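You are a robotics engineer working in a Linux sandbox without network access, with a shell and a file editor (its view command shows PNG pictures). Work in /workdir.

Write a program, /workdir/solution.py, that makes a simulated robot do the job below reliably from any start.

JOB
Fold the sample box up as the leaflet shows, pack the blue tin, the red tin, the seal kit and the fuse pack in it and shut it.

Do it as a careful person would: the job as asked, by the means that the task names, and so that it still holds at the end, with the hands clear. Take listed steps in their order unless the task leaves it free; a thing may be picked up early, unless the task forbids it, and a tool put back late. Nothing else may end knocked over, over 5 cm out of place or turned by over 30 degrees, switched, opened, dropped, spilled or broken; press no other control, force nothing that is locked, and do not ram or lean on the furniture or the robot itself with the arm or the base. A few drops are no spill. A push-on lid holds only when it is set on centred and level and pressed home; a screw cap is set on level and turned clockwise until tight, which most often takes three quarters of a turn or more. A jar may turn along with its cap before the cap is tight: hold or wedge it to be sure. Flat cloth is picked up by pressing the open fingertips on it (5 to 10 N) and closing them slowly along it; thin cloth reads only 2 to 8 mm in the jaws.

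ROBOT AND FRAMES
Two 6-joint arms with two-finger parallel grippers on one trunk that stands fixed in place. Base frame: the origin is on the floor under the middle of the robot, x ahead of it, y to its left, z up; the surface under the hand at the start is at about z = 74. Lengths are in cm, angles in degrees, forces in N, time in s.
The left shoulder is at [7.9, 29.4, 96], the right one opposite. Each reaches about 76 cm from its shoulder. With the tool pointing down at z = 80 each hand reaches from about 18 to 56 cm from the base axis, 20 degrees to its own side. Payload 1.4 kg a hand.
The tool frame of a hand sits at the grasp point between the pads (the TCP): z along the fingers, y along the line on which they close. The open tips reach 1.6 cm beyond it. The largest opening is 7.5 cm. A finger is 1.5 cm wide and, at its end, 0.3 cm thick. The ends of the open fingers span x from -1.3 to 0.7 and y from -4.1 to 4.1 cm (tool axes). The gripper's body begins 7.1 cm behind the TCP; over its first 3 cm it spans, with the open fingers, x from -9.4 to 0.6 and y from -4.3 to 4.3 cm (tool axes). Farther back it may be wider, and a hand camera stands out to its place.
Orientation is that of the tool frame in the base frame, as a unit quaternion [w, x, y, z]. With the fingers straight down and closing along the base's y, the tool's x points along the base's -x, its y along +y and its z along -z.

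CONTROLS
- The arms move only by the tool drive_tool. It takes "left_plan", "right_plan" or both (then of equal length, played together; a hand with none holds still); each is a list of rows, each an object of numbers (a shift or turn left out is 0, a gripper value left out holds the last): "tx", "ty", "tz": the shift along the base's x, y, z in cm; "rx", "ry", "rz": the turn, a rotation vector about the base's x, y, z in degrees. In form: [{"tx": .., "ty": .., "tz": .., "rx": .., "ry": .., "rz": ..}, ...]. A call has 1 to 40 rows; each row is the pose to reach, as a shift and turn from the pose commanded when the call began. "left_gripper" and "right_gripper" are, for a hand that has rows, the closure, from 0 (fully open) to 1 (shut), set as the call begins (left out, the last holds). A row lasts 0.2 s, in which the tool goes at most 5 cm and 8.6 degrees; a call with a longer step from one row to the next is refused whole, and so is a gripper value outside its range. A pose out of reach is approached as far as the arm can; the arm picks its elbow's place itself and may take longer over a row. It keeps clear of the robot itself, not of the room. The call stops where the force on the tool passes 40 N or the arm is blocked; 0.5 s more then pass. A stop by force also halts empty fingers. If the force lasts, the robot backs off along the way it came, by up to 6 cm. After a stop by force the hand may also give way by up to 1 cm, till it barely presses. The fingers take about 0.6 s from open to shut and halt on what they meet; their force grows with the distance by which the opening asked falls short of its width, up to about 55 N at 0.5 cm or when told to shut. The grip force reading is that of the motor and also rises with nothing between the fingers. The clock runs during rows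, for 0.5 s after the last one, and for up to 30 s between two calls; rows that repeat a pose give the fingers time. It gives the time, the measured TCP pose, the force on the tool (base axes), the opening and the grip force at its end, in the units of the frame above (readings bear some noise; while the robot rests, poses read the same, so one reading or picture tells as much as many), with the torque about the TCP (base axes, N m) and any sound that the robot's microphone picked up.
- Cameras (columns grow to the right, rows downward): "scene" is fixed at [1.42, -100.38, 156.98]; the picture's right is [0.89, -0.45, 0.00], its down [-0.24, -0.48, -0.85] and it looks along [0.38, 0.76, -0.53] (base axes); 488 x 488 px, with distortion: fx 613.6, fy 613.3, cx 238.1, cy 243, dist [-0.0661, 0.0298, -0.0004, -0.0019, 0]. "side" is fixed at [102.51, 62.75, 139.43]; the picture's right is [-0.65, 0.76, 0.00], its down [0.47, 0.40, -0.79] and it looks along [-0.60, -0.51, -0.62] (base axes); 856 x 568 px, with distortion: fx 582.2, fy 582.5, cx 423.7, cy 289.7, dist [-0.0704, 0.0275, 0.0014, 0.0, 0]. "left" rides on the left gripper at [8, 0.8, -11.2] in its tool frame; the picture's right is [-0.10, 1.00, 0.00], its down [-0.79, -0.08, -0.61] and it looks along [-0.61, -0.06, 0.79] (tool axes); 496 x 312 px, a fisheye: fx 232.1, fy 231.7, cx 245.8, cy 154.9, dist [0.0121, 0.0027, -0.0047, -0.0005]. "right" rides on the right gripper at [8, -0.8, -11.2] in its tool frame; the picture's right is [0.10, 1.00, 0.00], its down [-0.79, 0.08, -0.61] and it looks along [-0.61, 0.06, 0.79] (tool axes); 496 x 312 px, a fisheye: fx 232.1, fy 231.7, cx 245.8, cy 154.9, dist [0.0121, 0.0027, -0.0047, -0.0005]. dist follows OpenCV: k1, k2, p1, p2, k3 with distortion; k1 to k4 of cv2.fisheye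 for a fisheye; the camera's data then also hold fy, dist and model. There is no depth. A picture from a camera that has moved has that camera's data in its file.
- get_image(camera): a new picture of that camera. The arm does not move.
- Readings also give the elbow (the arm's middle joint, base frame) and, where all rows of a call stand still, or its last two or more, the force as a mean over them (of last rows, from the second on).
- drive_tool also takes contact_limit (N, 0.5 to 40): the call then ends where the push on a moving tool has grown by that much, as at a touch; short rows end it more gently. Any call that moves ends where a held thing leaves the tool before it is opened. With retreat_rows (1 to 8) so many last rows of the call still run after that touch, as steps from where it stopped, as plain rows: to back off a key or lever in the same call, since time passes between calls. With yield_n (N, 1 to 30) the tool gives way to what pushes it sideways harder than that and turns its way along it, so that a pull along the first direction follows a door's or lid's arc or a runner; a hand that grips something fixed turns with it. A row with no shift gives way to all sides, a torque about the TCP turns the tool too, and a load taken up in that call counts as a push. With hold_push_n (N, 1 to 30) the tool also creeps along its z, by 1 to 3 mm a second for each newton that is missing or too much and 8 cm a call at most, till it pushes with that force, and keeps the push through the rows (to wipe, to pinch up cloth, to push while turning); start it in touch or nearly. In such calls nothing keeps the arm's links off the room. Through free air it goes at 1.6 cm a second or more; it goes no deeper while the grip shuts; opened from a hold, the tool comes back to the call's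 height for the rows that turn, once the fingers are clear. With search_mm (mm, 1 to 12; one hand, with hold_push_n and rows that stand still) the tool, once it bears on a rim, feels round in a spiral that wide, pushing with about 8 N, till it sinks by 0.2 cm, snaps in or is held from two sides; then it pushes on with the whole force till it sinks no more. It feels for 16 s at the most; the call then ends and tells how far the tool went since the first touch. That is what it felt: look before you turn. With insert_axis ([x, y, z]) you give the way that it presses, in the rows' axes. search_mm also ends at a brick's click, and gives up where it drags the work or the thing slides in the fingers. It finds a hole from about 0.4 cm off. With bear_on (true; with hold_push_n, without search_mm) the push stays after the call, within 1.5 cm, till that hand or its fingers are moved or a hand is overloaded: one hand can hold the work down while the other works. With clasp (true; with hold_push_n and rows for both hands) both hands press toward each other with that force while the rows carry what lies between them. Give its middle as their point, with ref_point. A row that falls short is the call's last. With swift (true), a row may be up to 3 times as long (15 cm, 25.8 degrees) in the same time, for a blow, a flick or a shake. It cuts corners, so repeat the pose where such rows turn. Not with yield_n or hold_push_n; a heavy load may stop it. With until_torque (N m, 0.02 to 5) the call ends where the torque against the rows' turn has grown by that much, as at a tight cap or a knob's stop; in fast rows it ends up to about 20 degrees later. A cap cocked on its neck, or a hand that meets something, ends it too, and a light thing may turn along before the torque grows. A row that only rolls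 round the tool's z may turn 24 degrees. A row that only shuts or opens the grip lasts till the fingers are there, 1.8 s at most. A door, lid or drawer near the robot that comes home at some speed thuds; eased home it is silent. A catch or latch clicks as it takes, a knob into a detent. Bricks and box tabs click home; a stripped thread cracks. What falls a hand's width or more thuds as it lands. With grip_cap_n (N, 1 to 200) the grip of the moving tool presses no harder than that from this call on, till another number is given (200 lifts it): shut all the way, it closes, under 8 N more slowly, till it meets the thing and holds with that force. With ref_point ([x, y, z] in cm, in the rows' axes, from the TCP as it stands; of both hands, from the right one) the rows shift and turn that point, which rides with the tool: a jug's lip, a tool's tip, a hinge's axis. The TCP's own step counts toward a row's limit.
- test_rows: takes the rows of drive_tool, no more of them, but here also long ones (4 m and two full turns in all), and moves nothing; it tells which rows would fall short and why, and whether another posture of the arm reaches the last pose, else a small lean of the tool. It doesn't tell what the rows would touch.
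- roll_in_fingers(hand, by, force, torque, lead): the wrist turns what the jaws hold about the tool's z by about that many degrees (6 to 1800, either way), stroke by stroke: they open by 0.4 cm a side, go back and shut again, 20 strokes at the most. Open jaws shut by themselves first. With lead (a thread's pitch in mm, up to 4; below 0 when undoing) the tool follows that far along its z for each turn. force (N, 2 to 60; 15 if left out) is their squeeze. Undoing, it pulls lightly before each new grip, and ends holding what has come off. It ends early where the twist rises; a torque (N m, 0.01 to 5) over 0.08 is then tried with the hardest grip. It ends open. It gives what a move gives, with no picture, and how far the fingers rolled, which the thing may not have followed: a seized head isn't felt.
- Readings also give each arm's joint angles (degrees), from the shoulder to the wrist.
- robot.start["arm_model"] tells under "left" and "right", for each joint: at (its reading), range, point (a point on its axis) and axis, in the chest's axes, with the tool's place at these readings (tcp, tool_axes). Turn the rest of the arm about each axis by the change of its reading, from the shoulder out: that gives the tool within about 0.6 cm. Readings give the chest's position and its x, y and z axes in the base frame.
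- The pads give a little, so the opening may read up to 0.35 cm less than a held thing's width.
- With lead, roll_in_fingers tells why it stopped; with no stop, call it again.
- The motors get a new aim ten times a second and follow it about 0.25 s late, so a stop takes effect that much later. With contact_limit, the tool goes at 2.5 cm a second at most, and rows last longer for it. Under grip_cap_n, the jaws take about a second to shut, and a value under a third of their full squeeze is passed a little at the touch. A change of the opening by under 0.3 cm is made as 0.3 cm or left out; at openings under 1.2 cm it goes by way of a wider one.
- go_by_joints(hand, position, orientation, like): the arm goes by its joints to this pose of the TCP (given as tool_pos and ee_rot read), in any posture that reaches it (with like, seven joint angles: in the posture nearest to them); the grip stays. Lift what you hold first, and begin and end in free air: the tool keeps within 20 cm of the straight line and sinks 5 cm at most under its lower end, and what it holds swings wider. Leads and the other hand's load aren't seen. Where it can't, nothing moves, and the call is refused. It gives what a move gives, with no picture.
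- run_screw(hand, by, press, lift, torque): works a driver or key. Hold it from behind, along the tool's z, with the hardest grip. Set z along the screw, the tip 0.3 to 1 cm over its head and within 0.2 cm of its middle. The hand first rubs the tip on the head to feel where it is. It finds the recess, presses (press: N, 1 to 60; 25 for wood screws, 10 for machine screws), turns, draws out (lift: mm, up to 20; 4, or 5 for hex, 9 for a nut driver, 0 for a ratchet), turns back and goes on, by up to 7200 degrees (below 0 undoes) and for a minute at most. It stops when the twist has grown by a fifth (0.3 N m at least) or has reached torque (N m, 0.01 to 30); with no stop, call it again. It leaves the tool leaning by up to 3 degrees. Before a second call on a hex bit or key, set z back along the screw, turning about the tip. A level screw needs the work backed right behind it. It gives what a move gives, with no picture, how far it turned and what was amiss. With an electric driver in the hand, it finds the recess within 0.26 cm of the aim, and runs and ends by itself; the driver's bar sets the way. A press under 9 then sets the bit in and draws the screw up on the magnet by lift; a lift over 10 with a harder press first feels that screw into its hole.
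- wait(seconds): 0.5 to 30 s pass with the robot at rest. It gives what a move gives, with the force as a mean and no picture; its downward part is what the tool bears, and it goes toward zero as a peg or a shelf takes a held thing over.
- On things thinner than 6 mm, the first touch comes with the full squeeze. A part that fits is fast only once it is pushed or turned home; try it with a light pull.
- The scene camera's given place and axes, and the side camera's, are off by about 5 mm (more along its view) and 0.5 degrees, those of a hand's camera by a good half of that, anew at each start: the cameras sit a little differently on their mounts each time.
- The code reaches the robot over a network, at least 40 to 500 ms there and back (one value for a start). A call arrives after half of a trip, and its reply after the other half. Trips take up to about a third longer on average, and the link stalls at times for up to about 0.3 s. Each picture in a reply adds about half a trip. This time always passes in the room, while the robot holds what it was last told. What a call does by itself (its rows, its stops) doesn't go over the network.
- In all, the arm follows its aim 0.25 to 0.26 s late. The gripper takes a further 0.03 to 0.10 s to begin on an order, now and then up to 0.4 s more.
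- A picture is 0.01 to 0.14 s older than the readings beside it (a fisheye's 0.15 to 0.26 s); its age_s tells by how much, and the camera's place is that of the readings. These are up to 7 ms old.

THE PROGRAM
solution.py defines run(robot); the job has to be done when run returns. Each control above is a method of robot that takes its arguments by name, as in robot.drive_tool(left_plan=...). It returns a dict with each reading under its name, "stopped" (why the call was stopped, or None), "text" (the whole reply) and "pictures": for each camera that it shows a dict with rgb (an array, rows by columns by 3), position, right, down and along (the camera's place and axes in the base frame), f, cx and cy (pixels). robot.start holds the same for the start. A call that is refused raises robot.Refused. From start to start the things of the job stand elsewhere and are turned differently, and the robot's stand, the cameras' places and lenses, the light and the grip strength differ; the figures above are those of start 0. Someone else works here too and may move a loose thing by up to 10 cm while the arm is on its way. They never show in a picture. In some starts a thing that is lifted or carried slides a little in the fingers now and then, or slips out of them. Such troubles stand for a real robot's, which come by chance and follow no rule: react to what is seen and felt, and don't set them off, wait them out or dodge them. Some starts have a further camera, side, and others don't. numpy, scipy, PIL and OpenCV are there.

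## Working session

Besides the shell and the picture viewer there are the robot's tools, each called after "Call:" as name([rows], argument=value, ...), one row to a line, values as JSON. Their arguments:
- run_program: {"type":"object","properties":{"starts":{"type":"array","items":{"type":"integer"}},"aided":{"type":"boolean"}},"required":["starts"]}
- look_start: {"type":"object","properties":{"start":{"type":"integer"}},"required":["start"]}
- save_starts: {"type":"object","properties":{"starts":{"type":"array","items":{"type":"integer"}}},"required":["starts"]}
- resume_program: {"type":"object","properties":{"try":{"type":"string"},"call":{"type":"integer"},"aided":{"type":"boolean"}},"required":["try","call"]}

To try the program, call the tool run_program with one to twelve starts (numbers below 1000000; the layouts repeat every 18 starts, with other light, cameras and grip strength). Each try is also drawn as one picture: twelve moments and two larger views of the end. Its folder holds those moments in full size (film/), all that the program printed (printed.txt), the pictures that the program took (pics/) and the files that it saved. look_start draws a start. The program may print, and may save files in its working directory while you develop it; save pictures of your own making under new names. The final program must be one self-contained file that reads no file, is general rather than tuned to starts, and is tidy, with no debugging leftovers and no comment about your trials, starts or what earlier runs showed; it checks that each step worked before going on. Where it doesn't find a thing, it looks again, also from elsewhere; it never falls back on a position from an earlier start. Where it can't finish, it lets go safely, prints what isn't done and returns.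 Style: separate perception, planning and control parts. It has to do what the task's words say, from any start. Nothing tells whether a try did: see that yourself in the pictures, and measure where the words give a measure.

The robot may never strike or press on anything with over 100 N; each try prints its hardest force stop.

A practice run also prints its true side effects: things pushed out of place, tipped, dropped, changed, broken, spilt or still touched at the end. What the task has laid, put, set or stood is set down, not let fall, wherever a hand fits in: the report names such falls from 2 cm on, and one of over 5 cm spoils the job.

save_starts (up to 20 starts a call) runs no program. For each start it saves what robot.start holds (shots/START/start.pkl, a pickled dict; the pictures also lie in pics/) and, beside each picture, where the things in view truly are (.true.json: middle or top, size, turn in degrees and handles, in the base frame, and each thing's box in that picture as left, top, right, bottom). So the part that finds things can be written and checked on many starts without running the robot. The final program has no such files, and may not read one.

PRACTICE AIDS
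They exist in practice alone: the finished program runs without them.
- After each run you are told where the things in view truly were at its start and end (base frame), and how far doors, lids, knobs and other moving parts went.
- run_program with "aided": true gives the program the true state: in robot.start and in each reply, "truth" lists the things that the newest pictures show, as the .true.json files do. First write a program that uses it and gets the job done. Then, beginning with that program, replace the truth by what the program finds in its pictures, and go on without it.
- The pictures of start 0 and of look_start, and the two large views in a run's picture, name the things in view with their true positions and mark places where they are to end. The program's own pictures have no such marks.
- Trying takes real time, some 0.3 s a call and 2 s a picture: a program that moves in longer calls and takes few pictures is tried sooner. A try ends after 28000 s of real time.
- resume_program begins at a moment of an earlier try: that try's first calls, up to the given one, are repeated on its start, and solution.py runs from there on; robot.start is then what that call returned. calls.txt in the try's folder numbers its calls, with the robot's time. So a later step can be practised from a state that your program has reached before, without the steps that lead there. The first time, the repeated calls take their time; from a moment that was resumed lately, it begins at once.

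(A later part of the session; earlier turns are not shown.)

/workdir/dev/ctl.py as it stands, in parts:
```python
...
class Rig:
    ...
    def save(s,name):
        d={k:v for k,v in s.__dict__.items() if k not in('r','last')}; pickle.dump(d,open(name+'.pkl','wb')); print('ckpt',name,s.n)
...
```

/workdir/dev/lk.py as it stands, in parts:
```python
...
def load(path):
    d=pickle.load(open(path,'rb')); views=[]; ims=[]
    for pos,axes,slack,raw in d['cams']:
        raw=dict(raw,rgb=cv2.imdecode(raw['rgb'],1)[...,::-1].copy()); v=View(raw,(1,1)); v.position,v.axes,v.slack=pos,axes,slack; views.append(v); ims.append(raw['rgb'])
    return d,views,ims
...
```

Call:
run_program(starts=[300,301,302,303,304,305,306,307,308,309,310,311], aided=false)

```text
start 300: the program ran to its end; ended at 1173 s after 725 calls; force stops 0; side effects: none; picture: runs/153_start300/film.png
truly, at the start (base frame, cm): sample box middle [45.6, -13.4, 74.1], turned 23.0 degrees; blue tin middle [73.0, -28.5, 74.9], turned 109.0 degrees; sample box inside top [45.5, -13.3, 74.3], turned 23.0 degrees; red tin middle [39.8, -39.2, 74.9], turned -60.0 degrees; seal kit middle [51.8, 20.1, 74.9], turned -116.0 degrees; fuse pack middle [53.0, 39.3, 74.9], turned 139.0 degrees; sample box left side middle [34.4, -18.1, 74.1], turned to 0.0 degrees (shut 90.0, open 0.0); sample box left front ear middle [39.0, -29.0, 74.1], turned to -0.0 degrees (shut 90.0, open 0.0); sample box left back ear middle [30.0, -7.5, 74.1], turned to 0.0 degrees (shut 90.0, open 0.0); sample box front wall middle [50.1, -24.1, 74.1], turned to -0.0 degrees (shut 90.0, open 0.0); sample box wall top middle [51.2, -26.7, 74.1], turned to -0.0 degrees (shut 90.0, open 0.0); sample box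 inner wall middle [52.3, -29.2, 74.1], turned to 0.0 degrees (shut 90.0, open 0.0); sample box back wall middle [41.1, -2.7, 74.1], turned to -0.0 degrees (shut 90.0, open 0.0); sample box left lid wing middle [26.4, 3.5, 74.1], turned to 0.0 degrees (shut 90.0, open 0.0); sample box right side middle [56.8, -8.7, 74.1], turned to 0.0 degrees (shut 90.0, open 0.0); sample box right front ear middle [61.3, -19.5, 74.1], turned to -0.0 degrees (shut 90.0, open 0.0)
truly, at the end (base frame, cm): sample box middle [39.0, -5.4, 74.1], turned 5.0 degrees; blue tin middle [43.5, -8.8, 75.2], turned -52.0 degrees; sample box inside top [39.0, -5.2, 74.3], turned 5.0 degrees; red tin middle [35.1, -9.4, 75.2], turned 154.0 degrees; seal kit middle [43.1, -1.1, 75.2], turned -84.0 degrees; fuse pack middle [34.3, -1.3, 75.2], turned 95.0 degrees; sample box wall top middle [39.7, -14.2, 79.1], turned to 81.6 degrees (shut 90.0, open 0.0); sample box front wall middle [39.8, -14.6, 76.6], turned to 89.5 degrees (shut 90.0, open 0.0); sample box inner wall middle [39.7, -13.9, 76.7], turned to 97.4 degrees (shut 90.0, open 0.0); sample box left side middle [29.4, -6.2, 76.6], turned to 89.6 degrees (shut 90.0, open 0.0); sample box left lid wing middle [29.7, -5.7, 76.8], turned to 88.1 degrees (shut 90.0, open 0.0); sample box lid middle [38.9, -4.7, 78.7], turned to 94.6 degrees (shut 90.0, open 0.0); sample box back wall middle [38.2, 3.8, 76.6], turned to 87.5 degrees (shut 90.0, open 0.0); sample box left back ear middle [31.4, 2.8, 76.6], turned to 89.4 degrees (shut 90.0, open 0.0); sample box right side middle [48.6, -4.6, 76.6], turned to 89.6 degrees (shut 90.0, open 0.0); sample box right back ear middle [45.1, 4.0, 76.6], turned to 89.4 degrees (shut 90.0, open 0.0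)
truly, parts that move: sample box left side turns from 90 (shut) to 0 (open) degrees: 0 at the start, 0 to 154.6 on the way, 89.6 at the end; sample box left front ear turns from 90 (shut) to 0 (open) degrees: -0 at the start, -58.2 to 160.4 on the way, 89.6 at the end; sample box left back ear turns from 90 (shut) to 0 (open) degrees: 0 at the start, -58.1 to 160.4 on the way, 89.4 at the end; sample box front wall turns from 90 (shut) to 0 (open) degrees: -0 at the start, -1.9 to 90.7 on the way, 89.5 at the end; sample box wall top turns from 90 (shut) to 0 (open) degrees: -0 at the start, -0.1 to 98.6 on the way, 81.6 at the end; sample box inner wall turns from 90 (shut) to 0 (open) degrees: 0 at the start, 0 to 110.5 on the way, 97.4 at the end; sample box back wall turns from 90 (shut) to 0 (open) degrees: -0 at the start, -1.4 to 90.5 on the way, 87.5 at the end; sample box left lid wing turns from 90 (shut) to 0 (open) degrees: 0 at the start, 0 to 153.4 on the way, 88.1 at the end
The box is folded, packed and shut.

start 301: the program ran to its end; ended at 1281 s after 710 calls; force stops 0; side effects: none; picture: runs/153_start301/film.png
truly, at the start (base frame, cm): sample box middle [35.5, -8.9, 74.1], turned 19.0 degrees; blue tin middle [61.9, -35.6, 74.9], turned 8.0 degrees; sample box inside top [35.5, -8.7, 74.3], turned 19.0 degrees; red tin middle [31.3, -37.2, 74.9], turned -173.0 degrees; seal kit middle [32.2, 37.8, 74.9], turned -4.0 degrees; fuse pack middle [43.1, 34.1, 74.9], turned 106.0 degrees; sample box lid middle [28.1, 12.6, 74.1], turned to 0.0 degrees (shut 90.0, open 0.0); sample box left side middle [24.1, -12.9, 74.1], turned to 0.0 degrees (shut 90.0, open 0.0); sample box back wall middle [31.7, 2.1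, 74.1], turned to -0.0 degrees (shut 90.0, open 0.0); sample box left lid wing middle [17.5, 9.2, 74.1], turned to 0.0 degrees (shut 90.0, open 0.0); sample box left front ear middle [27.9, -24.0, 74.1], turned to -0.0 degrees (shut 90.0, open 0.0); sample box front wall middle [39.3, -19.9, 74.1], turned to -0.0 degrees (shut 90.0, open 0.0); sample box left back ear middle [20.3, -1.9, 74.1], turned to 0.0 degrees (shut 90.0, open 0.0); sample box wall top middle [40.2, -22.5, 74.1], turned to -0.0 degrees (shut 90.0, open 0.0); sample box lid flap middle [24.6, 22.6, 74.1], turned to 0.0 degrees (shut 90.0, open 0.0); sample box right lid wing middle [38.5, 16.5, 74.1], turned to 0.0 degrees (shut 90.0, open 0.0)
truly, at the end (base frame, cm): sample box middle [39.4, -6.3, 74.1], turned 4.0 degrees; blue tin middle [44.0, -9.7, 75.2], turned -154.0 degrees; red tin middle [35.6, -10.0, 75.2], turned 25.0 degrees; sample box wall top middle [39.9, -15.1, 79.1], turned to 81.2 degrees (shut 90.0, open 0.0); sample box front wall middle [40.0, -15.4, 76.6], turned to 89.5 degrees (shut 90.0, open 0.0); sample box inner wall middle [39.9, -14.7, 76.7], turned to 97.9 degrees (shut 90.0, open 0.0); sample box lid flap middle [39.9, -14.3, 76.4], turned to 85.1 degrees (shut 90.0, open 0.0); sample box left side middle [29.7, -6.8, 76.6], turned to 89.6 degrees (shut 90.0, open 0.0); sample box left lid wing middle [30.1, -6.4, 76.8], turned to 87.9 degrees (shut 90.0, open 0.0); sample box lid middle [39.3, -5.5, 78.7], turned to 94.6 degrees (shut 90.0, open 0.0); sample box back wall middle [38.8, 3.0, 76.6], turned to 87.5 degrees (shut 90.0, open 0.0); sample box left back ear middle [31.9, 2.2, 76.6], turned to 89.4 degrees (shut 90.0, open 0.0); sample box right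 side middle [49.0, -5.7, 76.6], turned to 89.6 degrees (shut 90.0, open 0.0); sample box right lid wing middle [48.5, -5.2, 76.8], turned to 91.5 degrees (shut 90.0, open 0.0)
truly, parts that move: sample box lid turns from 90 (shut) to 0 (open) degrees: 0 at the start, -1.2 to 94.7 on the way, 94.6 at the end; sample box left side turns from 90 (shut) to 0 (open) degrees: 0 at the start, 0 to 147.5 on the way, 89.6 at the end; sample box back wall turns from 90 (shut) to 0 (open) degrees: -0 at the start, -2.3 to 90.5 on the way, 87.5 at the end; sample box left lid wing turns from 90 (shut) to 0 (open) degrees: 0 at the start, 0 to 152 on the way, 87.9 at the end; sample box left front ear turns from 90 (shut) to 0 (open) degrees: -0 at the start, -30.8 to 160.7 on the way, 89.6 at the end; sample box front wall turns from 90 (shut) to 0 (open) degrees: -0 at the start, -0.9 to 90.7 on the way, 89.5 at the end; sample box left back ear turns from 90 (shut) to 0 (open) degrees: 0 at the start, -30.7 to 160.5 on the way, 89.4 at the end; sample box wall top turns from 90 (shut) to 0 (open) degrees: -0 at the start, -0.1 to 98.6 on the way, 81.2 at the end
The box is folded, packed and shut.

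start 302: the program ran to its end; ended at 1048 s after 664 calls; force stops 0; side effects: none; picture: runs/153_start302/film.png
truly, at the start (base frame, cm): sample box middle [33.7, -14.0, 74.1], turned 28.0 degrees; blue tin middle [31.3, -45.6, 74.9], turned 106.0 degrees; sample box inside top [33.6, -13.8, 74.3], turned 28.0 degrees; red tin middle [51.8, -43.9, 74.9], turned -51.0 degrees; seal kit middle [47.9, 15.3, 74.9], turned 115.0 degrees; fuse pack middle [52.2, 35.6, 74.9], turned -70.0 degrees; sample box lid middle [23.2, 6.2, 74.1], turned to 0.0 degrees (shut 90.0, open 0.0); sample box back wall middle [28.3, -3.7, 74.1], turned to -0.0 degrees (shut 90.0, open 0.0); sample box right lid wing middle [32.9, 11.6, 74.1], turned to 0.0 degrees (shut 90.0, open 0.0); sample box right back ear middle [39.0, 1.9, 74.1], turned to 0.0 degrees (shut 90.0, open 0.0); sample box left front ear middle [28.4, -30.0, 74.1], turned to -0.0 degrees (shut 90.0, open 0.0); sample box left lid wing middle [13.1, 1.3, 74.1], turned to 0.0 degrees (shut 90.0, open 0.0); sample box lid flap middle [18.2, 15.6, 74.1], turned to 0.0 degrees (shut 90.0, open 0.0); sample box left back ear middle [17.6, -9.3, 74.1], turned to 0.0 degrees (shut 90.0, open 0.0); sample box front wall middle [39.0, -24.3, 74.1], turned to -0.0 degrees (shut 90.0, open 0.0); sample box wall top middle [40.3, -26.8, 74.1], turned to -0.0 degrees (shut 90.0, open 0.0)
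truly, at the end (base frame, cm): sample box middle [38.0, -5.9, 74.1], turned 2.0 degrees; blue tin middle [42.3, -8.7, 75.2], turned -43.0 degrees; sample box inside top [38.0, -5.8, 74.3], turned 2.0 degrees; red tin middle [33.7, -8.9, 75.2], turned 161.0 degrees; seal kit middle [42.4, -1.8, 75.2], turned 92.0 degrees; fuse pack middle [33.7, -1.5, 75.2], turned 92.0 degrees; sample box wall top middle [38.3, -14.8, 79.1], turned to 77.9 degrees (shut 90.0, open 0.0); sample box front wall middle [38.3, -15.1, 76.6], turned to 89.6 degrees (shut 90.0, open 0.0); sample box inner wall middle [38.2, -14.4, 76.8], turned to 101.1 degrees (shut 90.0, open 0.0); sample box lid flap middle [38.2, -14.0, 76.4], turned to 85.9 degrees (shut 90.0, open 0.0); sample box left side middle [28.3, -6.3, 76.6], turned to 89.5 degrees (shut 90.0, open 0.0); sample box left lid wing middle [28.7, -5.9, 76.8], turned to 87.9 degrees (shut 90.0, open 0.0); sample box lid middle [37.9, -5.3, 78.7], turned to 94.0 degrees (shut 90.0, open 0.0); sample box back wall middle [37.6, 3.3, 76.6], turned to 88.2 degrees (shut 90.0, open 0.0); sample box left back ear middle [30.7, 2.7, 76.6], turned to 89.5 degrees (shut 90.0, open 0.0); sample box right back ear middle [44.6, 3.1, 76.6], turned to 89.5 degrees (shut 90.0, open 0.0)
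truly, parts that move: sample box lid turns from 90 (shut) to 0 (open) degrees: 0 at the start, -1.2 to 94 on the way, 94 at the end; sample box back wall turns from 90 (shut) to 0 (open) degrees: -0 at the start, -3.4 to 90.5 on the way, 88.2 at the end; sample box right lid wing turns from 90 (shut) to 0 (open) degrees: 0 at the start, 0 to 158.6 on the way, 91.3 at the end; sample box right back ear turns from 90 (shut) to 0 (open) degrees: 0 at the start, -27.9 to 157.2 on the way, 89.5 at the end; sample box left front ear turns from 90 (shut) to 0 (open) degrees: -0 at the start, -26.4 to 160.6 on the way, 89.6 at the end; sample box left lid wing turns from 90 (shut) to 0 (open) degrees: 0 at the start, 0 to 151.3 on the way, 87.9 at the end; sample box lid flap turns from 90 (shut) to 0 (open) degrees: 0 at the start, -22.9 to 118.7 on the way, 85.9 at the end; sample box left back ear turns from 90 (shut) to 0 (open) degrees: 0 at the start, -26.4 to 160.3 on the way, 89.5 at the end
The box is folded, packed and shut.

start 303: the program ran to its end; ended at 1172 s after 675 calls; force stops 0; side effects: none; picture: runs/153_start303/film.png
truly, at the start (base frame, cm): sample box middle [42.4, 0.7, 74.1], turned -5.0 degrees; blue tin middle [68.7, -15.9, 74.9], turned 107.0 degrees; sample box inside top [42.4, 0.8, 74.3], turned -5.0 degrees; red tin middle [44.1, -25.5, 74.9], turned -96.0 degrees; seal kit middle [46.2, 52.8, 74.9], turned -21.0 degrees; fuse pack middle [30.4, 45.5, 74.9], turned -162.0 degrees; sample box left lid wing middle [33.2, 24.5, 74.1], turned to 0.0 degrees (shut 90.0, open 0.0); sample box left back ear middle [31.3, 13.2, 74.1], turned to 0.0 degrees (shut 90.0, open 0.0); sample box lid middle [44.2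, 23.3, 74.1], turned to 0.0 degrees (shut 90.0, open 0.0); sample box back wall middle [43.3, 12.3, 74.1], turned to -0.0 degrees (shut 90.0, open 0.0); sample box lid flap middle [45.1, 33.9, 74.1], turned to 0.0 degrees (shut 90.0, open 0.0); sample box left side middle [30.3, 1.7, 74.1], turned to 0.0 degrees (shut 90.0, open 0.0); sample box right lid wing middle [55.3, 22.7, 74.1], turned to 0.0 degrees (shut 90.0, open 0.0); sample box right back ear middle [55.4, 11.2, 74.1], turned to 0.0 degrees (shut 90.0, open 0.0); sample box right side middle [54.5, -0.3, 74.1], turned to 0.0 degrees (shut 90.0, open 0.0); sample box inner wall middle [41.0, -16.4, 74.1], turned to 0.0 degrees (shut 90.0, open 0.0)
truly, at the end (base frame, cm): sample box middle [37.7, -4.8, 74.1], turned 3.0 degrees; blue tin middle [42.0, -7.9, 75.2], turned -71.0 degrees; red tin middle [33.5, -8.2, 75.2], turned 86.0 degrees; seal kit middle [42.0, -0.3, 75.2], turned -87.0 degrees; fuse pack middle [33.3, -0.5, 75.2], turned 93.0 degrees; sample box wall top middle [38.1, -13.7, 79.1], turned to 81.2 degrees (shut 90.0, open 0.0); sample box front wall middle [38.1, -14.0, 76.6], turned to 89.5 degrees (shut 90.0, open 0.0); sample box inner wall middle [38.1, -13.3, 76.7], turned to 97.9 degrees (shut 90.0, open 0.0); sample box lid flap middle [38.0, -12.8, 76.4], turned to 85.1 degrees (shut 90.0, open 0.0); sample box left side middle [28.0, -5.3, 76.6], turned to 89.6 degrees (shut 90.0, open 0.0); sample box left lid wing middle [28.4, -4.8, 76.8], turned to 88.0 degrees (shut 90.0, open 0.0); sample box lid middle [37.6, -4.1, 78.7], turned to 94.6 degrees (shut 90.0, open 0.0); sample box left back ear middle [30.3, 3.7, 76.6], turned to 89.4 degrees (shut 90.0, open 0.0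); sample box back wall middle [37.2, 4.4, 76.6], turned to 87.5 degrees (shut 90.0, open 0.0); sample box right side middle [47.3, -4.4, 76.6], turned to 89.6 degrees (shut 90.0, open 0.0); sample box right back ear middle [44.1, 4.3, 76.6], turned to 89.4 degrees (shut 90.0, open 0.0)
truly, parts that move: sample box left lid wing turns from 90 (shut) to 0 (open) degrees: 0 at the start, 0 to 152.6 on the way, 88 at the end; sample box left back ear turns from 90 (shut) to 0 (open) degrees: 0 at the start, -40.4 to 160.1 on the way, 89.4 at the end; sample box lid turns from 90 (shut) to 0 (open) degrees: 0 at the start, -1.3 to 94.7 on the way, 94.6 at the end; sample box back wall turns from 90 (shut) to 0 (open) degrees: -0 at the start, -1.4 to 90.5 on the way, 87.5 at the end; sample box lid flap turns from 90 (shut) to 0 (open) degrees: 0 at the start, -25.5 to 115.7 on the way, 85.1 at the end; sample box left side turns from 90 (shut) to 0 (open) degrees: 0 at the start, 0 to 149.7 on the way, 89.6 at the end; sample box right lid wing turns from 90 (shut) to 0 (open) degrees: 0 at the start, 0 to 155.9 on the way, 89.7 at the end; sample box right back ear turns from 90 (shut) to 0 (open) degrees: 0 at the start, -43.2 to 158.9 on the way, 89.4 at the end
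The box is folded, packed and shut.

start 304: the program ran to its end; ended at 1185 s after 662 calls; force stops 0; side effects: none; picture: runs/153_start304/film.png
truly, at the start (base frame, cm): sample box middle [41.0, -14.6, 74.1], turned 1.0 degrees; blue tin middle [43.6, -42.5, 74.9], turned 35.0 degrees; sample box inside top [41.0, -14.4, 74.3], turned 1.0 degrees; red tin middle [46.3, -52.4, 74.9], turned -19.0 degrees; seal kit middle [61.9, 33.5, 74.9], turned -126.0 degrees; fuse pack middle [29.4, 23.5, 74.9], turned 168.0 degrees; sample box left lid wing middle [29.6, 8.4, 74.1], turned to 0.0 degrees (shut 90.0, open 0.0); sample box lid middle [40.7, 8.2, 74.1], turned to 0.0 degrees (shut 90.0, open 0.0); sample box left front ear middle [29.0, -26.4, 74.1], turned to -0.0 degrees (shut 90.0, open 0.0); sample box left back ear middle [28.7, -3.1, 74.1], turned to 0.0 degrees (shut 90.0, open 0.0); sample box lid flap middle [40.6, 18.8, 74.1], turned to 0.0 degrees (shut 90.0, open 0.0); sample box back wall middle [40.8, -2.9, 74.1], turned to -0.0 degrees (shut 90.0, open 0.0); sample box left side middle [28.8, -14.7, 74.1], turned to 0.0 degrees (shut 90.0, open 0.0); sample box front wall middle [41.1, -26.2, 74.1], turned to -0.0 degrees (shut 90.0, open 0.0); sample box wall top middle [41.1, -29.0, 74.1], turned to -0.0 degrees (shut 90.0, open 0.0); sample box inner wall middle [41.1, -31.7, 74.1], turned to 0.0 degrees (shut 90.0, open 0.0)
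truly, at the end (base frame, cm): sample box middle [39.2, -5.4, 74.1], turned 2.0 degrees; blue tin middle [43.4, -8.4, 75.2], turned -157.0 degrees; sample box inside top [39.2, -5.3, 74.3], turned 2.0 degrees; red tin middle [34.9, -8.7, 75.2], turned -151.0 degrees; seal kit middle [43.4, -1.4, 75.2], turned 92.0 degrees; fuse pack middle [34.8, -0.9, 75.2], turned 93.0 degrees; sample box wall top middle [39.5, -14.3, 79.1], turned to 83.4 degrees (shut 90.0, open 0.0); sample box front wall middle [39.5, -14.6, 76.6], turned to 89.4 degrees (shut 90.0, open 0.0); sample box inner wall middle [39.5, -13.9, 76.7], turned to 95.7 degrees (shut 90.0, open 0.0); sample box lid flap middle [39.5, -13.5, 76.4], turned to 86.6 degrees (shut 90.0, open 0.0); sample box right front ear middle [46.2, -14.0, 76.6], turned to 89.6 degrees (shut 90.0, open 0.0); sample box left side middle [29.5, -5.8, 76.6], turned to 89.5 degrees (shut 90.0, open 0.0); sample box left lid wing middle [29.9, -5.4, 76.8], turned to 87.9 degrees (shut 90.0, open 0.0); sample box lid middle [39.2, -4.8, 78.7], turned to 93.4 degrees (shut 90.0, open 0.0); sample box back wall middle [38.9, 3.8, 76.6], turned to 88.8 degrees (shut 90.0, open 0.0); sample box left back ear middle [32.0, 3.2, 76.6], turned to 89.5 degrees (shut 90.0, open 0.0)
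truly, parts that move: sample box left lid wing turns from 90 (shut) to 0 (open) degrees: 0 at the start, 0 to 151 on the way, 87.9 at the end; sample box lid turns from 90 (shut) to 0 (open) degrees: 0 at the start, -1.2 to 93.4 on the way, 93.4 at the end; sample box left front ear turns from 90 (shut) to 0 (open) degrees: -0 at the start, -38.8 to 160.2 on the way, 89.6 at the end; sample box left back ear turns from 90 (shut) to 0 (open) degrees: 0 at the start, -38.7 to 160.3 on the way, 89.5 at the end; sample box lid flap turns from 90 (shut) to 0 (open) degrees: 0 at the start, -23 to 119 on the way, 86.6 at the end; sample box back wall turns from 90 (shut) to 0 (open) degrees: -0 at the start, -1.4 to 90.5 on the way, 88.8 at the end; sample box left side turns from 90 (shut) to 0 (open) degrees: 0 at the start, 0 to 149.3 on the way, 89.5 at the end; sample box front wall turns from 90 (shut) to 0 (open) degrees: -0 at the start, -2.6 to 90.6 on the way, 89.4 at the end
The box is folded, packed and shut.

start 305: the program ran to its end; ended at 1044 s after 699 calls; force stops 0; side effects: none; picture: runs/153_start305/film.png
truly, at the start (base frame, cm): sample box middle [37.8, 4.7, 74.1], turned -17.0 degrees; blue tin middle [31.9, -29.3, 74.9], turned -54.0 degrees; sample box inside top [37.9, 4.9, 74.3], turned -17.0 degrees; red tin middle [45.4, -19.9, 74.9], turned -76.0 degrees; seal kit middle [47.6, 48.2, 74.9], turned -134.0 degrees; fuse pack middle [31.5, 47.6, 74.9], turned -176.0 degrees; sample box left front ear middle [22.8, -3.0, 74.1], turned to -0.0 degrees (shut 90.0, open 0.0); sample box left lid wing middle [33.9, 30.0, 74.1], turned to 0.0 degrees (shut 90.0, open 0.0); sample box lid middle [44.5, 26.4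, 74.1], turned to 0.0 degrees (shut 90.0, open 0.0); sample box front wall middle [34.4, -6.4, 74.1], turned to -0.0 degrees (shut 90.0, open 0.0); sample box wall top middle [33.6, -9.1, 74.1], turned to -0.0 degrees (shut 90.0, open 0.0); sample box inner wall middle [32.8, -11.7, 74.1], turned to 0.0 degrees (shut 90.0, open 0.0); sample box back wall middle [41.2, 15.8, 74.1], turned to -0.0 degrees (shut 90.0, open 0.0); sample box left back ear middle [29.6, 19.3, 74.1], turned to 0.0 degrees (shut 90.0, open 0.0); sample box left side middle [26.2, 8.2, 74.1], turned to 0.0 degrees (shut 90.0, open 0.0); sample box lid flap middle [47.6, 36.6, 74.1], turned to 0.0 degrees (shut 90.0, open 0.0)
truly, at the end (base frame, cm): sample box middle [38.6, -5.7, 74.1], turned 3.0 degrees; blue tin middle [43.3, -9.1, 75.2], turned 144.0 degrees; sample box inside top [38.6, -5.5, 74.3], turned 3.0 degrees; red tin middle [34.7, -9.3, 75.2], turned 107.0 degrees; seal kit middle [42.9, -0.9, 75.2], turned 94.0 degrees; fuse pack middle [34.2, -1.6, 75.2], turned 93.0 degrees; sample box wall top middle [39.1, -14.5, 79.1], turned to 80.2 degrees (shut 90.0, open 0.0); sample box front wall middle [39.1, -14.9, 76.6], turned to 89.5 degrees (shut 90.0, open 0.0); sample box inner wall middle [39.1, -14.2, 76.8], turned to 98.8 degrees (shut 90.0, open 0.0); sample box lid flap middle [39.0, -13.7, 76.4], turned to 85.1 degrees (shut 90.0, open 0.0); sample box left side middle [29.0, -6.2, 76.6], turned to 89.6 degrees (shut 90.0, open 0.0); sample box left lid wing middle [29.3, -5.7, 76.8], turned to 87.9 degrees (shut 90.0, open 0.0); sample box lid middle [38.6, -5.0, 78.7], turned to 94.6 degrees (shut 90.0, open 0.0); sample box back wall middle [38.1, 3.5, 76.6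], turned to 87.5 degrees (shut 90.0, open 0.0); sample box left back ear middle [31.2, 2.8, 76.6], turned to 89.4 degrees (shut 90.0, open 0.0); sample box right side middle [48.3, -5.2, 76.6], turned to 89.6 degrees (shut 90.0, open 0.0)
truly, parts that move: sample box left front ear turns from 90 (shut) to 0 (open) degrees: -0 at the start, -41.1 to 160.3 on the way, 89.6 at the end; sample box left lid wing turns from 90 (shut) to 0 (open) degrees: 0 at the start, 0 to 152.9 on the way, 87.9 at the end; sample box lid turns from 90 (shut) to 0 (open) degrees: 0 at the start, -1.3 to 94.7 on the way, 94.6 at the end; sample box front wall turns from 90 (shut) to 0 (open) degrees: -0 at the start, -0 to 90.6 on the way, 89.5 at the end; sample box wall top turns from 90 (shut) to 0 (open) degrees: -0 at the start, -0.1 to 98.6 on the way, 80.2 at the end; sample box inner wall turns from 90 (shut) to 0 (open) degrees: 0 at the start, 0 to 109.6 on the way, 98.8 at the end; sample box back wall turns from 90 (shut) to 0 (open) degrees: -0 at the start, -3.2 to 90.5 on the way, 87.5 at the end; sample box left back ear turns from 90 (shut) to 0 (open) degrees: 0 at the start, -41.1 to 160.8 on the way, 89.4 at the end
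The box is folded, packed and shut.

start 306: the program ran to its end; ended at 1257 s after 734 calls; force stops 0; side effects: none; picture: runs/153_start306/film.png
truly, at the start (base frame, cm): sample box middle [46.0, 0.4, 74.1], turned 6.0 degrees; blue tin middle [54.4, -24.9, 74.9], turned -44.0 degrees; sample box inside top [46.0, 0.5, 74.3], turned 6.0 degrees; red tin middle [54.4, -38.9, 74.9], turned 2.0 degrees; seal kit middle [34.7, 40.5, 74.9], turned 44.0 degrees; fuse pack middle [63.2, 46.7, 74.9], turned -28.0 degrees; sample box left lid wing middle [32.7, 22.2, 74.1], turned to 0.0 degrees (shut 90.0, open 0.0); sample box left back ear middle [32.8, 10.7, 74.1], turned to 0.0 degrees (shut 90.0, open 0.0); sample box lid middle [43.8, 23.0, 74.1], turned to 0.0 degrees (shut 90.0, open 0.0); sample box back wall middle [44.9, 11.9, 74.1], turned to -0.0 degrees (shut 90.0, open 0.0); sample box lid flap middle [42.7, 33.6, 74.1], turned to 0.0 degrees (shut 90.0, open 0.0); sample box right lid wing middle [54.8, 24.4, 74.1], turned to 0.0 degrees (shut 90.0, open 0.0); sample box left side middle [34.0, -0.8, 74.1], turned to 0.0 degrees (shut 90.0, open 0.0); sample box right back ear middle [56.9, 13.1, 74.1], turned to 0.0 degrees (shut 90.0, open 0.0); sample box right side middle [58.1, 1.6, 74.1], turned to 0.0 degrees (shut 90.0, open 0.0); sample box left front ear middle [35.1, -12.5, 74.1], turned to -0.0 degrees (shut 90.0, open 0.0)
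truly, at the end (base frame, cm): sample box middle [38.6, -5.2, 74.1], turned 4.0 degrees; blue tin middle [43.1, -8.2, 75.2], turned 124.0 degrees; sample box inside top [38.6, -5.0, 74.3], turned 4.0 degrees; red tin middle [34.6, -8.8, 75.2], turned -160.0 degrees; seal kit middle [42.7, -0.8, 75.2], turned -85.0 degrees; fuse pack middle [34.3, -1.2, 75.2], turned -86.0 degrees; sample box wall top middle [39.2, -14.0, 79.1], turned to 80.4 degrees (shut 90.0, open 0.0); sample box front wall middle [39.2, -14.4, 76.6], turned to 89.5 degrees (shut 90.0, open 0.0); sample box inner wall middle [39.2, -13.7, 76.8], turned to 98.7 degrees (shut 90.0, open 0.0); sample box lid flap middle [39.1, -13.2, 76.4], turned to 85.1 degrees (shut 90.0, open 0.0); sample box left side middle [28.9, -5.9, 76.6], turned to 89.6 degrees (shut 90.0, open 0.0); sample box left lid wing middle [29.3, -5.4, 76.8], turned to 88.3 degrees (shut 90.0, open 0.0); sample box lid middle [38.5, -4.5, 78.7], turned to 94.6 degrees (shut 90.0, open 0.0); sample box back wall middle [37.9, 4.0, 76.6], turned to 87.5 degrees (shut 90.0, open 0.0); sample box left back ear middle [31.1, 3.1, 76.6], turned to 89.4 degrees (shut 90.0, open 0.0); sample box right side middle [48.2, -4.5, 76.6], turned to 89.6 degrees (shut 90.0, open 0.0)
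truly, parts that move: sample box left lid wing turns from 90 (shut) to 0 (open) degrees: 0 at the start, 0 to 153.1 on the way, 88.3 at the end; sample box left back ear turns from 90 (shut) to 0 (open) degrees: 0 at the start, -43.6 to 160.2 on the way, 89.4 at the end; sample box lid turns from 90 (shut) to 0 (open) degrees: 0 at the start, -1.7 to 94.7 on the way, 94.6 at the end; sample box back wall turns from 90 (shut) to 0 (open) degrees: -0 at the start, -1.8 to 90.5 on the way, 87.5 at the end; sample box lid flap turns from 90 (shut) to 0 (open) degrees: 0 at the start, -23.6 to 113.9 on the way, 85.1 at the end; sample box right lid wing turns from 90 (shut) to 0 (open) degrees: 0 at the start, -2.1 to 157.6 on the way, 90.3 at the end; sample box left side turns from 90 (shut) to 0 (open) degrees: 0 at the start, 0 to 150.5 on the way, 89.6 at the end; sample box right back ear turns from 90 (shut) to 0 (open) degrees: 0 at the start, -33.6 to 156.5 on the way, 89.4 at the end
The box is folded, packed and shut.

start 307: the program ran to its end; ended at 1293 s after 681 calls; force stops 0; side effects: none; picture: runs/153_start307/film.png
truly, at the start (base frame, cm): sample box middle [33.1, -12.1, 74.1], turned 4.0 degrees; blue tin middle [40.4, -39.5, 74.9], turned -31.0 degrees; sample box inside top [33.1, -11.9, 74.3], turned 4.0 degrees; red tin middle [28.9, -43.5, 74.9], turned 62.0 degrees; seal kit middle [54.9, 21.3, 74.9], turned 115.0 degrees; fuse pack middle [35.4, 30.8, 74.9], turned -142.0 degrees; sample box front wall middle [33.8, -23.7, 74.1], turned to -0.0 degrees (shut 90.0, open 0.0); sample box wall top middle [34.0, -26.4, 74.1], turned to -0.0 degrees (shut 90.0, open 0.0); sample box inner wall middle [34.2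, -29.2, 74.1], turned to 0.0 degrees (shut 90.0, open 0.0); sample box left front ear middle [21.8, -24.5, 74.1], turned to -0.0 degrees (shut 90.0, open 0.0); sample box right front ear middle [45.9, -23.0, 74.1], turned to -0.0 degrees (shut 90.0, open 0.0); sample box back wall middle [32.4, -0.4, 74.1], turned to -0.0 degrees (shut 90.0, open 0.0); sample box lid middle [31.7, 10.6, 74.1], turned to 0.0 degrees (shut 90.0, open 0.0); sample box left side middle [21.0, -12.8, 74.1], turned to 0.0 degrees (shut 90.0, open 0.0); sample box left back ear middle [20.3, -1.3, 74.1], turned to 0.0 degrees (shut 90.0, open 0.0); sample box left lid wing middle [20.6, 10.3, 74.1], turned to 0.0 degrees (shut 90.0, open 0.0)
truly, at the end (base frame, cm): sample box middle [39.8, -4.9, 74.1], turned 3.0 degrees; blue tin middle [44.1, -7.6, 75.2], turned -179.0 degrees; sample box inside top [39.8, -4.8, 74.3], turned 3.0 degrees; red tin middle [35.7, -8.4, 75.2], turned -131.0 degrees; seal kit middle [44.1, -0.5, 75.2], turned 94.0 degrees; fuse pack middle [35.4, -0.5, 75.2], turned 93.0 degrees; sample box wall top middle [40.3, -13.8, 79.1], turned to 81.4 degrees (shut 90.0, open 0.0); sample box front wall middle [40.3, -14.1, 76.6], turned to 89.5 degrees (shut 90.0, open 0.0); sample box inner wall middle [40.3, -13.4, 76.7], turned to 97.6 degrees (shut 90.0, open 0.0); sample box lid flap middle [40.3, -12.9, 76.4], turned to 85.1 degrees (shut 90.0, open 0.0); sample box left side middle [30.1, -5.5, 76.6], turned to 89.6 degrees (shut 90.0, open 0.0); sample box left lid wing middle [30.5, -5.1, 76.8], turned to 88.3 degrees (shut 90.0, open 0.0); sample box lid middle [39.7, -4.2, 78.7], turned to 94.6 degrees (shut 90.0, open 0.0); sample box left back ear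 middle [32.3, 3.5, 76.6], turned to 89.4 degrees (shut 90.0, open 0.0); sample box back wall middle [39.2, 4.3, 76.6], turned to 87.5 degrees (shut 90.0, open 0.0); sample box right side middle [49.4, -4.4, 76.6], turned to 89.6 degrees (shut 90.0, open 0.0)
truly, parts that move: sample box front wall turns from 90 (shut) to 0 (open) degrees: -0 at the start, -2 to 91.2 on the way, 89.5 at the end; sample box wall top turns from 90 (shut) to 0 (open) degrees: -0 at the start, -0.2 to 98.5 on the way, 81.4 at the end; sample box inner wall turns from 90 (shut) to 0 (open) degrees: 0 at the start, 0 to 110.5 on the way, 97.6 at the end; sample box left front ear turns from 90 (shut) to 0 (open) degrees: -0 at the start, -27.9 to 160.4 on the way, 89.6 at the end; sample box right front ear turns from 90 (shut) to 0 (open) degrees: -0 at the start, -38.8 to 155.8 on the way, 89.6 at the end; sample box back wall turns from 90 (shut) to 0 (open) degrees: -0 at the start, -1.5 to 90.5 on the way, 87.5 at the end; sample box lid turns from 90 (shut) to 0 (open) degrees: 0 at the start, -1.2 to 94.7 on the way, 94.6 at the end; sample box left side turns from 90 (shut) to 0 (open) degrees: 0 at the start, 0 to 146.4 on the way, 89.6 at the end
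The box is folded, packed and shut.

start 308: the program ran to its end; ended at 1067 s after 667 calls; force stops 1, the hardest at 40 N; side effects: none; picture: runs/153_start308/film.png
truly, at the start (base frame, cm): sample box middle [44.0, -8.6, 74.1], turned -5.0 degrees; blue tin middle [42.9, -35.8, 74.9], turned 127.0 degrees; sample box inside top [44.0, -8.4, 74.3], turned -5.0 degrees; red tin middle [52.6, -48.8, 74.9], turned -90.0 degrees; seal kit middle [70.3, 23.3, 74.9], turned 12.0 degrees; fuse pack middle [45.9, 37.9, 74.9], turned 54.0 degrees; sample box left front ear middle [31.0, -19.3, 74.1], turned to -0.0 degrees (shut 90.0, open 0.0); sample box wall top middle [42.8, -22.9, 74.1], turned to -0.0 degrees (shut 90.0, open 0.0); sample box front wall middle [43.0, -20.2, 74.1], turned to -0.0 degrees (shut 90.0, open 0.0); sample box inner wall middle [42.6, -25.7, 74.1], turned to 0.0 degrees (shut 90.0, open 0.0); sample box left lid wing middle [34.8, 15.3, 74.1], turned to 0.0 degrees (shut 90.0, open 0.0); sample box left back ear middle [32.9, 4.0, 74.1], turned to 0.0 degrees (shut 90.0, open 0.0); sample box left side middle [31.9, -7.6, 74.1], turned to 0.0 degrees (shut 90.0, open 0.0); sample box lid middle [45.9, 14.1, 74.1], turned to 0.0 degrees (shut 90.0, open 0.0); sample box back wall middle [45.0, 3.0, 74.1], turned to -0.0 degrees (shut 90.0, open 0.0); sample box right front ear middle [55.1, -21.3, 74.1], turned to -0.0 degrees (shut 90.0, open 0.0)
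truly, at the end (base frame, cm): sample box middle [39.0, -5.4, 74.1], turned 4.0 degrees; seal kit middle [43.4, -0.5, 75.2], turned -86.0 degrees; fuse pack middle [34.8, -0.7, 75.2], turned -87.0 degrees; sample box wall top middle [39.6, -14.2, 79.1], turned to 83.2 degrees (shut 90.0, open 0.0); sample box front wall middle [39.6, -14.5, 76.6], turned to 89.5 degrees (shut 90.0, open 0.0); sample box inner wall middle [39.6, -13.8, 76.7], turned to 95.9 degrees (shut 90.0, open 0.0); sample box lid flap middle [39.5, -13.4, 76.4], turned to 85.1 degrees (shut 90.0, open 0.0); sample box left side middle [29.4, -6.0, 76.6], turned to 89.6 degrees (shut 90.0, open 0.0); sample box left lid wing middle [29.8, -5.5, 76.8], turned to 87.9 degrees (shut 90.0, open 0.0); sample box lid middle [39.0, -4.7, 78.7], turned to 94.6 degrees (shut 90.0, open 0.0); sample box back wall middle [38.5, 3.9, 76.6], turned to 87.5 degrees (shut 90.0, open 0.0); sample box left back ear middle [31.6, 3.0, 76.6], turned to 89.4 degrees (shut 90.0, open 0.0); sample box right side middle [48.7, -4.8, 76.6], turned to 89.6 degrees (shut 90.0, open 0.0); sample box right lid wing middle [48.2, -4.3, 76.8], turned to 90.5 degrees (shut 90.0, open 0.0); sample box right back ear middle [45.4, 3.9, 76.6], turned to 89.4 degrees (shut 90.0, open 0.0)
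truly, parts that move: sample box left front ear turns from 90 (shut) to 0 (open) degrees: -0 at the start, -46.1 to 160.1 on the way, 89.6 at the end; sample box wall top turns from 90 (shut) to 0 (open) degrees: -0 at the start, -0.1 to 98.3 on the way, 83.2 at the end; sample box front wall turns from 90 (shut) to 0 (open) degrees: -0 at the start, -2.2 to 90.6 on the way, 89.5 at the end; sample box inner wall turns from 90 (shut) to 0 (open) degrees: 0 at the start, 0 to 103.4 on the way, 95.9 at the end; sample box left lid wing turns from 90 (shut) to 0 (open) degrees: 0 at the start, -2.2 to 150.5 on the way, 87.9 at the end; sample box left back ear turns from 90 (shut) to 0 (open) degrees: 0 at the start, -46.1 to 160.3 on the way, 89.4 at the end; sample box left side turns from 90 (shut) to 0 (open) degrees: 0 at the start, 0 to 151.1 on the way, 89.6 at the end; sample box lid turns from 90 (shut) to 0 (open) degrees: 0 at the start, -1.2 to 94.7 on the way, 94.6 at the end
The box is folded, packed and shut.

start 309: the program ran to its end; ended at 1052 s after 703 calls; force stops 0; side effects: none; picture: runs/153_start309/film.png
truly, at the start (base frame, cm): sample box middle [31.2, 0.7, 74.1], turned -9.0 degrees; blue tin middle [50.9, -26.6, 74.9], turned -81.0 degrees; sample box inside top [31.2, 0.9, 74.3], turned -9.0 degrees; red tin middle [24.0, -24.6, 74.9], turned -21.0 degrees; seal kit middle [45.6, 41.1, 74.9], turned 118.0 degrees; fuse pack middle [32.9, 53.1, 74.9], turned 42.0 degrees; sample box front wall middle [29.4, -10.8, 74.1], turned to -0.0 degrees (shut 90.0, open 0.0); sample box wall top middle [28.9, -13.5, 74.1], turned to -0.0 degrees (shut 90.0, open 0.0); sample box left front ear middle [17.4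, -9.0, 74.1], turned to -0.0 degrees (shut 90.0, open 0.0); sample box left side middle [19.2, 2.6, 74.1], turned to 0.0 degrees (shut 90.0, open 0.0); sample box inner wall middle [28.5, -16.2, 74.1], turned to 0.0 degrees (shut 90.0, open 0.0); sample box lid middle [34.7, 23.2, 74.1], turned to 0.0 degrees (shut 90.0, open 0.0); sample box right front ear middle [41.3, -12.8, 74.1], turned to -0.0 degrees (shut 90.0, open 0.0); sample box right side middle [43.1, -1.2, 74.1], turned to 0.0 degrees (shut 90.0, open 0.0); sample box left lid wing middle [23.8, 25.2, 74.1], turned to 0.0 degrees (shut 90.0, open 0.0); sample box back wall middle [33.0, 12.2, 74.1], turned to -0.0 degrees (shut 90.0, open 0.0)
truly, at the end (base frame, cm): sample box middle [38.6, -5.6, 74.1], turned 3.0 degrees; blue tin middle [43.1, -8.7, 75.2], turned 102.0 degrees; sample box inside top [38.6, -5.4, 74.3], turned 3.0 degrees; red tin middle [34.7, -9.2, 75.2], turned 163.0 degrees; seal kit middle [42.9, -1.1, 75.2], turned -87.0 degrees; fuse pack middle [34.2, -1.1, 75.2], turned -87.0 degrees; sample box wall top middle [39.1, -14.4, 79.1], turned to 79.9 degrees (shut 90.0, open 0.0); sample box front wall middle [39.1, -14.7, 76.6], turned to 89.5 degrees (shut 90.0, open 0.0); sample box inner wall middle [39.1, -14.0, 76.8], turned to 99.2 degrees (shut 90.0, open 0.0); sample box lid flap middle [39.1, -13.6, 76.4], turned to 85.4 degrees (shut 90.0, open 0.0); sample box left side middle [29.0, -6.1, 76.6], turned to 89.6 degrees (shut 90.0, open 0.0); sample box left lid wing middle [29.4, -5.6, 76.8], turned to 88.4 degrees (shut 90.0, open 0.0); sample box lid middle [38.6, -4.9, 78.7], turned to 94.4 degrees (shut 90.0, open 0.0); sample box back wall middle [38.2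, 3.7, 76.6], turned to 87.8 degrees (shut 90.0, open 0.0); sample box left back ear middle [31.3, 2.9, 76.6], turned to 89.4 degrees (shut 90.0, open 0.0); sample box right side middle [48.3, -5.1, 76.6], turned to 89.6 degrees (shut 90.0, open 0.0)
truly, parts that move: sample box front wall turns from 90 (shut) to 0 (open) degrees: -0 at the start, -2.3 to 90.6 on the way, 89.5 at the end; sample box wall top turns from 90 (shut) to 0 (open) degrees: -0 at the start, -0.1 to 98.3 on the way, 79.9 at the end; sample box left front ear turns from 90 (shut) to 0 (open) degrees: -0 at the start, -40 to 160.9 on the way, 89.6 at the end; sample box left side turns from 90 (shut) to 0 (open) degrees: 0 at the start, 0 to 149.6 on the way, 89.6 at the end; sample box inner wall turns from 90 (shut) to 0 (open) degrees: 0 at the start, 0 to 110.1 on the way, 99.2 at the end; sample box lid turns from 90 (shut) to 0 (open) degrees: 0 at the start, -1.2 to 94.4 on the way, 94.4 at the end; sample box right front ear turns from 90 (shut) to 0 (open) degrees: -0 at the start, -48.4 to 159.4 on the way, 89.6 at the end; sample box right side turns from 90 (shut) to 0 (open) degrees: 0 at the start, 0 to 151.8 on the way, 89.6 at the end
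The box is folded, packed and shut.

start 310: the program ran to its end; ended at 1173 s after 688 calls; force stops 0; side effects: none; picture: runs/153_start310/film.png
truly, at the start (base frame, cm): sample box middle [40.9, 2.1, 74.1], turned 169.0 degrees; blue tin middle [56.0, -26.7, 74.9], turned 159.0 degrees; sample box inside top [40.8, 2.0, 74.3], turned 169.0 degrees; red tin middle [28.3, -38.5, 74.9], turned 125.0 degrees; seal kit middle [50.0, 26.9, 74.9], turned 166.0 degrees; fuse pack middle [29.4, 35.8, 74.9], turned 44.0 degrees; sample box lid middle [36.5, -20.2, 74.1], turned to 0.0 degrees (shut 90.0, open 0.0); sample box back wall middle [38.6, -9.3, 74.1], turned to -0.0 degrees (shut 90.0, open 0.0); sample box right lid wing middle [25.5, -18.3, 74.1], turned to 0.0 degrees (shut 90.0, open 0.0); sample box left lid wing middle [47.3, -22.6, 74.1], turned to 0.0 degrees (shut 90.0, open 0.0); sample box right back ear middle [26.8, -6.9, 74.1], turned to 0.0 degrees (shut 90.0, open 0.0); sample box lid flap middle [34.4, -30.6, 74.1], turned to 0.0 degrees (shut 90.0, open 0.0); sample box left back ear middle [50.5, -11.5, 74.1], turned to 0.0 degrees (shut 90.0, open 0.0); sample box right side middle [29.0, 4.5, 74.1], turned to 0.0 degrees (shut 90.0, open 0.0); sample box right front ear middle [31.2, 16.0, 74.1], turned to -0.0 degrees (shut 90.0, open 0.0); sample box left side middle [52.8, -0.2, 74.1], turned to 0.0 degrees (shut 90.0, open 0.0)
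truly, at the end (base frame, cm): sample box middle [38.3, 5.5, 74.1], turned 177.0 degrees; blue tin middle [42.1, 0.2, 75.2], turned -24.0 degrees; sample box inside top [38.3, 5.3, 74.3], turned 177.0 degrees; red tin middle [33.5, 0.7, 75.2], turned -73.0 degrees; seal kit middle [42.8, 7.6, 75.2], turned 87.0 degrees; fuse pack middle [34.3, 8.6, 75.2], turned -93.0 degrees; sample box wall top middle [38.8, 14.3, 79.1], turned to 83.6 degrees (shut 90.0, open 0.0); sample box front wall middle [38.8, 14.6, 76.6], turned to 89.4 degrees (shut 90.0, open 0.0); sample box inner wall middle [38.8, 13.9, 76.7], turned to 95.5 degrees (shut 90.0, open 0.0); sample box lid flap middle [38.7, 13.5, 76.4], turned to 85.1 degrees (shut 90.0, open 0.0); sample box right side middle [28.6, 6.0, 76.6], turned to 89.6 degrees (shut 90.0, open 0.0); sample box right lid wing middle [29.0, 5.5, 76.8], turned to 87.9 degrees (shut 90.0, open 0.0); sample box lid middle [38.2, 4.7, 78.7], turned to 94.6 degrees (shut 90.0, open 0.0); sample box back wall middle [37.8, -3.8, 76.6], turned to 87.5 degrees (shut 90.0, open 0.0); sample box left back ear middle [44.7, -3.8, 76.6], turned to 89.4 degrees (shut 90.0, open 0.0); sample box left side middle [47.9, 4.9, 76.6], turned to 89.6 degrees (shut 90.0, open 0.0)
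truly, parts that move: sample box lid turns from 90 (shut) to 0 (open) degrees: 0 at the start, -1.4 to 94.7 on the way, 94.6 at the end; sample box back wall turns from 90 (shut) to 0 (open) degrees: -0 at the start, -3.3 to 90.5 on the way, 87.5 at the end; sample box right lid wing turns from 90 (shut) to 0 (open) degrees: 0 at the start, 0 to 151.6 on the way, 87.9 at the end; sample box left lid wing turns from 90 (shut) to 0 (open) degrees: 0 at the start, 0 to 156.1 on the way, 89.8 at the end; sample box right back ear turns from 90 (shut) to 0 (open) degrees: 0 at the start, -31.1 to 160.4 on the way, 89.4 at the end; sample box lid flap turns from 90 (shut) to 0 (open) degrees: 0 at the start, -24 to 116.1 on the way, 85.1 at the end; sample box left back ear turns from 90 (shut) to 0 (open) degrees: 0 at the start, -46.7 to 156.9 on the way, 89.4 at the end; sample box right side turns from 90 (shut) to 0 (open) degrees: 0 at the start, 0 to 147.5 on the way, 89.6 at the end
The box is folded, packed and shut.

start 311: the program ran to its end; ended at 1257 s after 667 calls; force stops 0; side effects: none; picture: runs/153_start311/film.png
truly, at the start (base frame, cm): sample box middle [45.0, 7.1, 74.1], turned -4.0 degrees; blue tin middle [54.8, -21.1, 74.9], turned 52.0 degrees; sample box inside top [45.1, 7.2, 74.3], turned -4.0 degrees; red tin middle [27.6, -34.5, 74.9], turned -11.0 degrees; seal kit middle [62.6, 45.2, 74.9], turned -60.0 degrees; fuse pack middle [38.7, 50.0, 74.9], turned 84.0 degrees; sample box left back ear middle [33.9, 19.6, 74.1], turned to 0.0 degrees (shut 90.0, open 0.0); sample box left lid wing middle [35.7, 30.9, 74.1], turned to 0.0 degrees (shut 90.0, open 0.0); sample box back wall middle [45.9,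 18.7, 74.1], turned to -0.0 degrees (shut 90.0, open 0.0); sample box left side middle [33.0, 8.0, 74.1], turned to 0.0 degrees (shut 90.0, open 0.0); sample box lid middle [46.8, 29.7, 74.1], turned to 0.0 degrees (shut 90.0, open 0.0); sample box lid flap middle [47.6, 40.4, 74.1], turned to 0.0 degrees (shut 90.0, open 0.0); sample box right back ear middle [58.0, 17.7, 74.1], turned to 0.0 degrees (shut 90.0, open 0.0); sample box left front ear middle [32.1, -3.7, 74.1], turned to -0.0 degrees (shut 90.0, open 0.0); sample box right lid wing middle [57.9, 29.2, 74.1], turned to 0.0 degrees (shut 90.0, open 0.0); sample box front wall middle [44.1, -4.5, 74.1], turned to -0.0 degrees (shut 90.0, open 0.0)
truly, at the end (base frame, cm): sample box middle [38.1, -5.6, 74.1], turned 3.0 degrees; blue tin middle [42.5, -8.6, 75.2], turned -125.0 degrees; sample box inside top [38.1, -5.4, 74.3], turned 3.0 degrees; red tin middle [34.1, -9.2, 75.2], turned 22.0 degrees; seal kit middle [42.2, -1.2, 75.2], turned -86.0 degrees; fuse pack middle [33.7, -1.0, 75.2], turned -86.0 degrees; sample box wall top middle [38.6, -14.4, 79.1], turned to 81.2 degrees (shut 90.0, open 0.0); sample box front wall middle [38.6, -14.8, 76.6], turned to 89.5 degrees (shut 90.0, open 0.0); sample box inner wall middle [38.6, -14.1, 76.7], turned to 97.9 degrees (shut 90.0, open 0.0); sample box lid flap middle [38.5, -13.6, 76.4], turned to 85.1 degrees (shut 90.0, open 0.0); sample box left side middle [28.4, -6.2, 76.6], turned to 89.6 degrees (shut 90.0, open 0.0); sample box left lid wing middle [28.8, -5.7, 76.8], turned to 88.3 degrees (shut 90.0, open 0.0); sample box lid middle [38.0, -4.9, 78.7], turned to 94.6 degrees (shut 90.0, open 0.0); sample box back wall middle [37.5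, 3.7, 76.6], turned to 87.5 degrees (shut 90.0, open 0.0); sample box left back ear middle [30.6, 2.8, 76.6], turned to 89.4 degrees (shut 90.0, open 0.0); sample box right side middle [47.7, -5.0, 76.6], turned to 89.6 degrees (shut 90.0, open 0.0)
truly, parts that move: sample box left back ear turns from 90 (shut) to 0 (open) degrees: 0 at the start, -33.2 to 160.6 on the way, 89.4 at the end; sample box left lid wing turns from 90 (shut) to 0 (open) degrees: 0 at the start, 0 to 152.6 on the way, 88.3 at the end; sample box back wall turns from 90 (shut) to 0 (open) degrees: -0 at the start, -2.2 to 90.5 on the way, 87.5 at the end; sample box left side turns from 90 (shut) to 0 (open) degrees: 0 at the start, 0 to 148 on the way, 89.6 at the end; sample box lid turns from 90 (shut) to 0 (open) degrees: 0 at the start, -1.2 to 94.7 on the way, 94.6 at the end; sample box lid flap turns from 90 (shut) to 0 (open) degrees: 0 at the start, -24.3 to 114.1 on the way, 85.1 at the end; sample box right back ear turns from 90 (shut) to 0 (open) degrees: 0 at the start, -37 to 155.2 on the way, 89.4 at the end; sample box left front ear turns from 90 (shut) to 0 (open) degrees: -0 at the start, -33.2 to 160.2 on the way, 89.6 at the end
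The box is folded, packed and shut.
```

```bash
cd /workdir; cp solution.py /workdir/dev/final_153.py; for r in runs/153_*; do echo $r $(cat $r/printed.txt | cut -c1-150); done; python3 - <<'E'
import glob
from PIL import Image
W=Image.new('RGB',(496*3,312*4))
for i,r in enumerate(sorted(glob.glob('/workdir/runs/153_*'))):
    ps=sorted(glob.glob(r+'/pics/*.png'),key=lambda p:int(p.split('/')[-1].split('_')[0]))
    import json,numpy as np
    best=None
    for p in ps[::-1]:
        if p.endswith(('left.png','right.png')):
            j=json.load(open(p[:-4]+'.json'))
            if j['along'][2]<-0.75 and j['position'][2]>92 and abs(j['position'][1])<16: best=p; break
    W.paste(Image.open(best),(496*(i%3),312*(i//3)))
W.save('/tmp/w/a.png')
E
```

```text
runs/153_start300 The box is folded, packed and shut.
runs/153_start301 The box is folded, packed and shut.
runs/153_start302 The box is folded, packed and shut.
runs/153_start303 The box is folded, packed and shut.
runs/153_start304 The box is folded, packed and shut.
runs/153_start305 The box is folded, packed and shut.
runs/153_start306 The box is folded, packed and shut.
runs/153_start307 The box is folded, packed and shut.
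runs/153_start308 The box is folded, packed and shut.
runs/153_start309 The box is folded, packed and shut.
runs/153_start310 The box is folded, packed and shut.
runs/153_start311 The box is folded, packed and shut.
```

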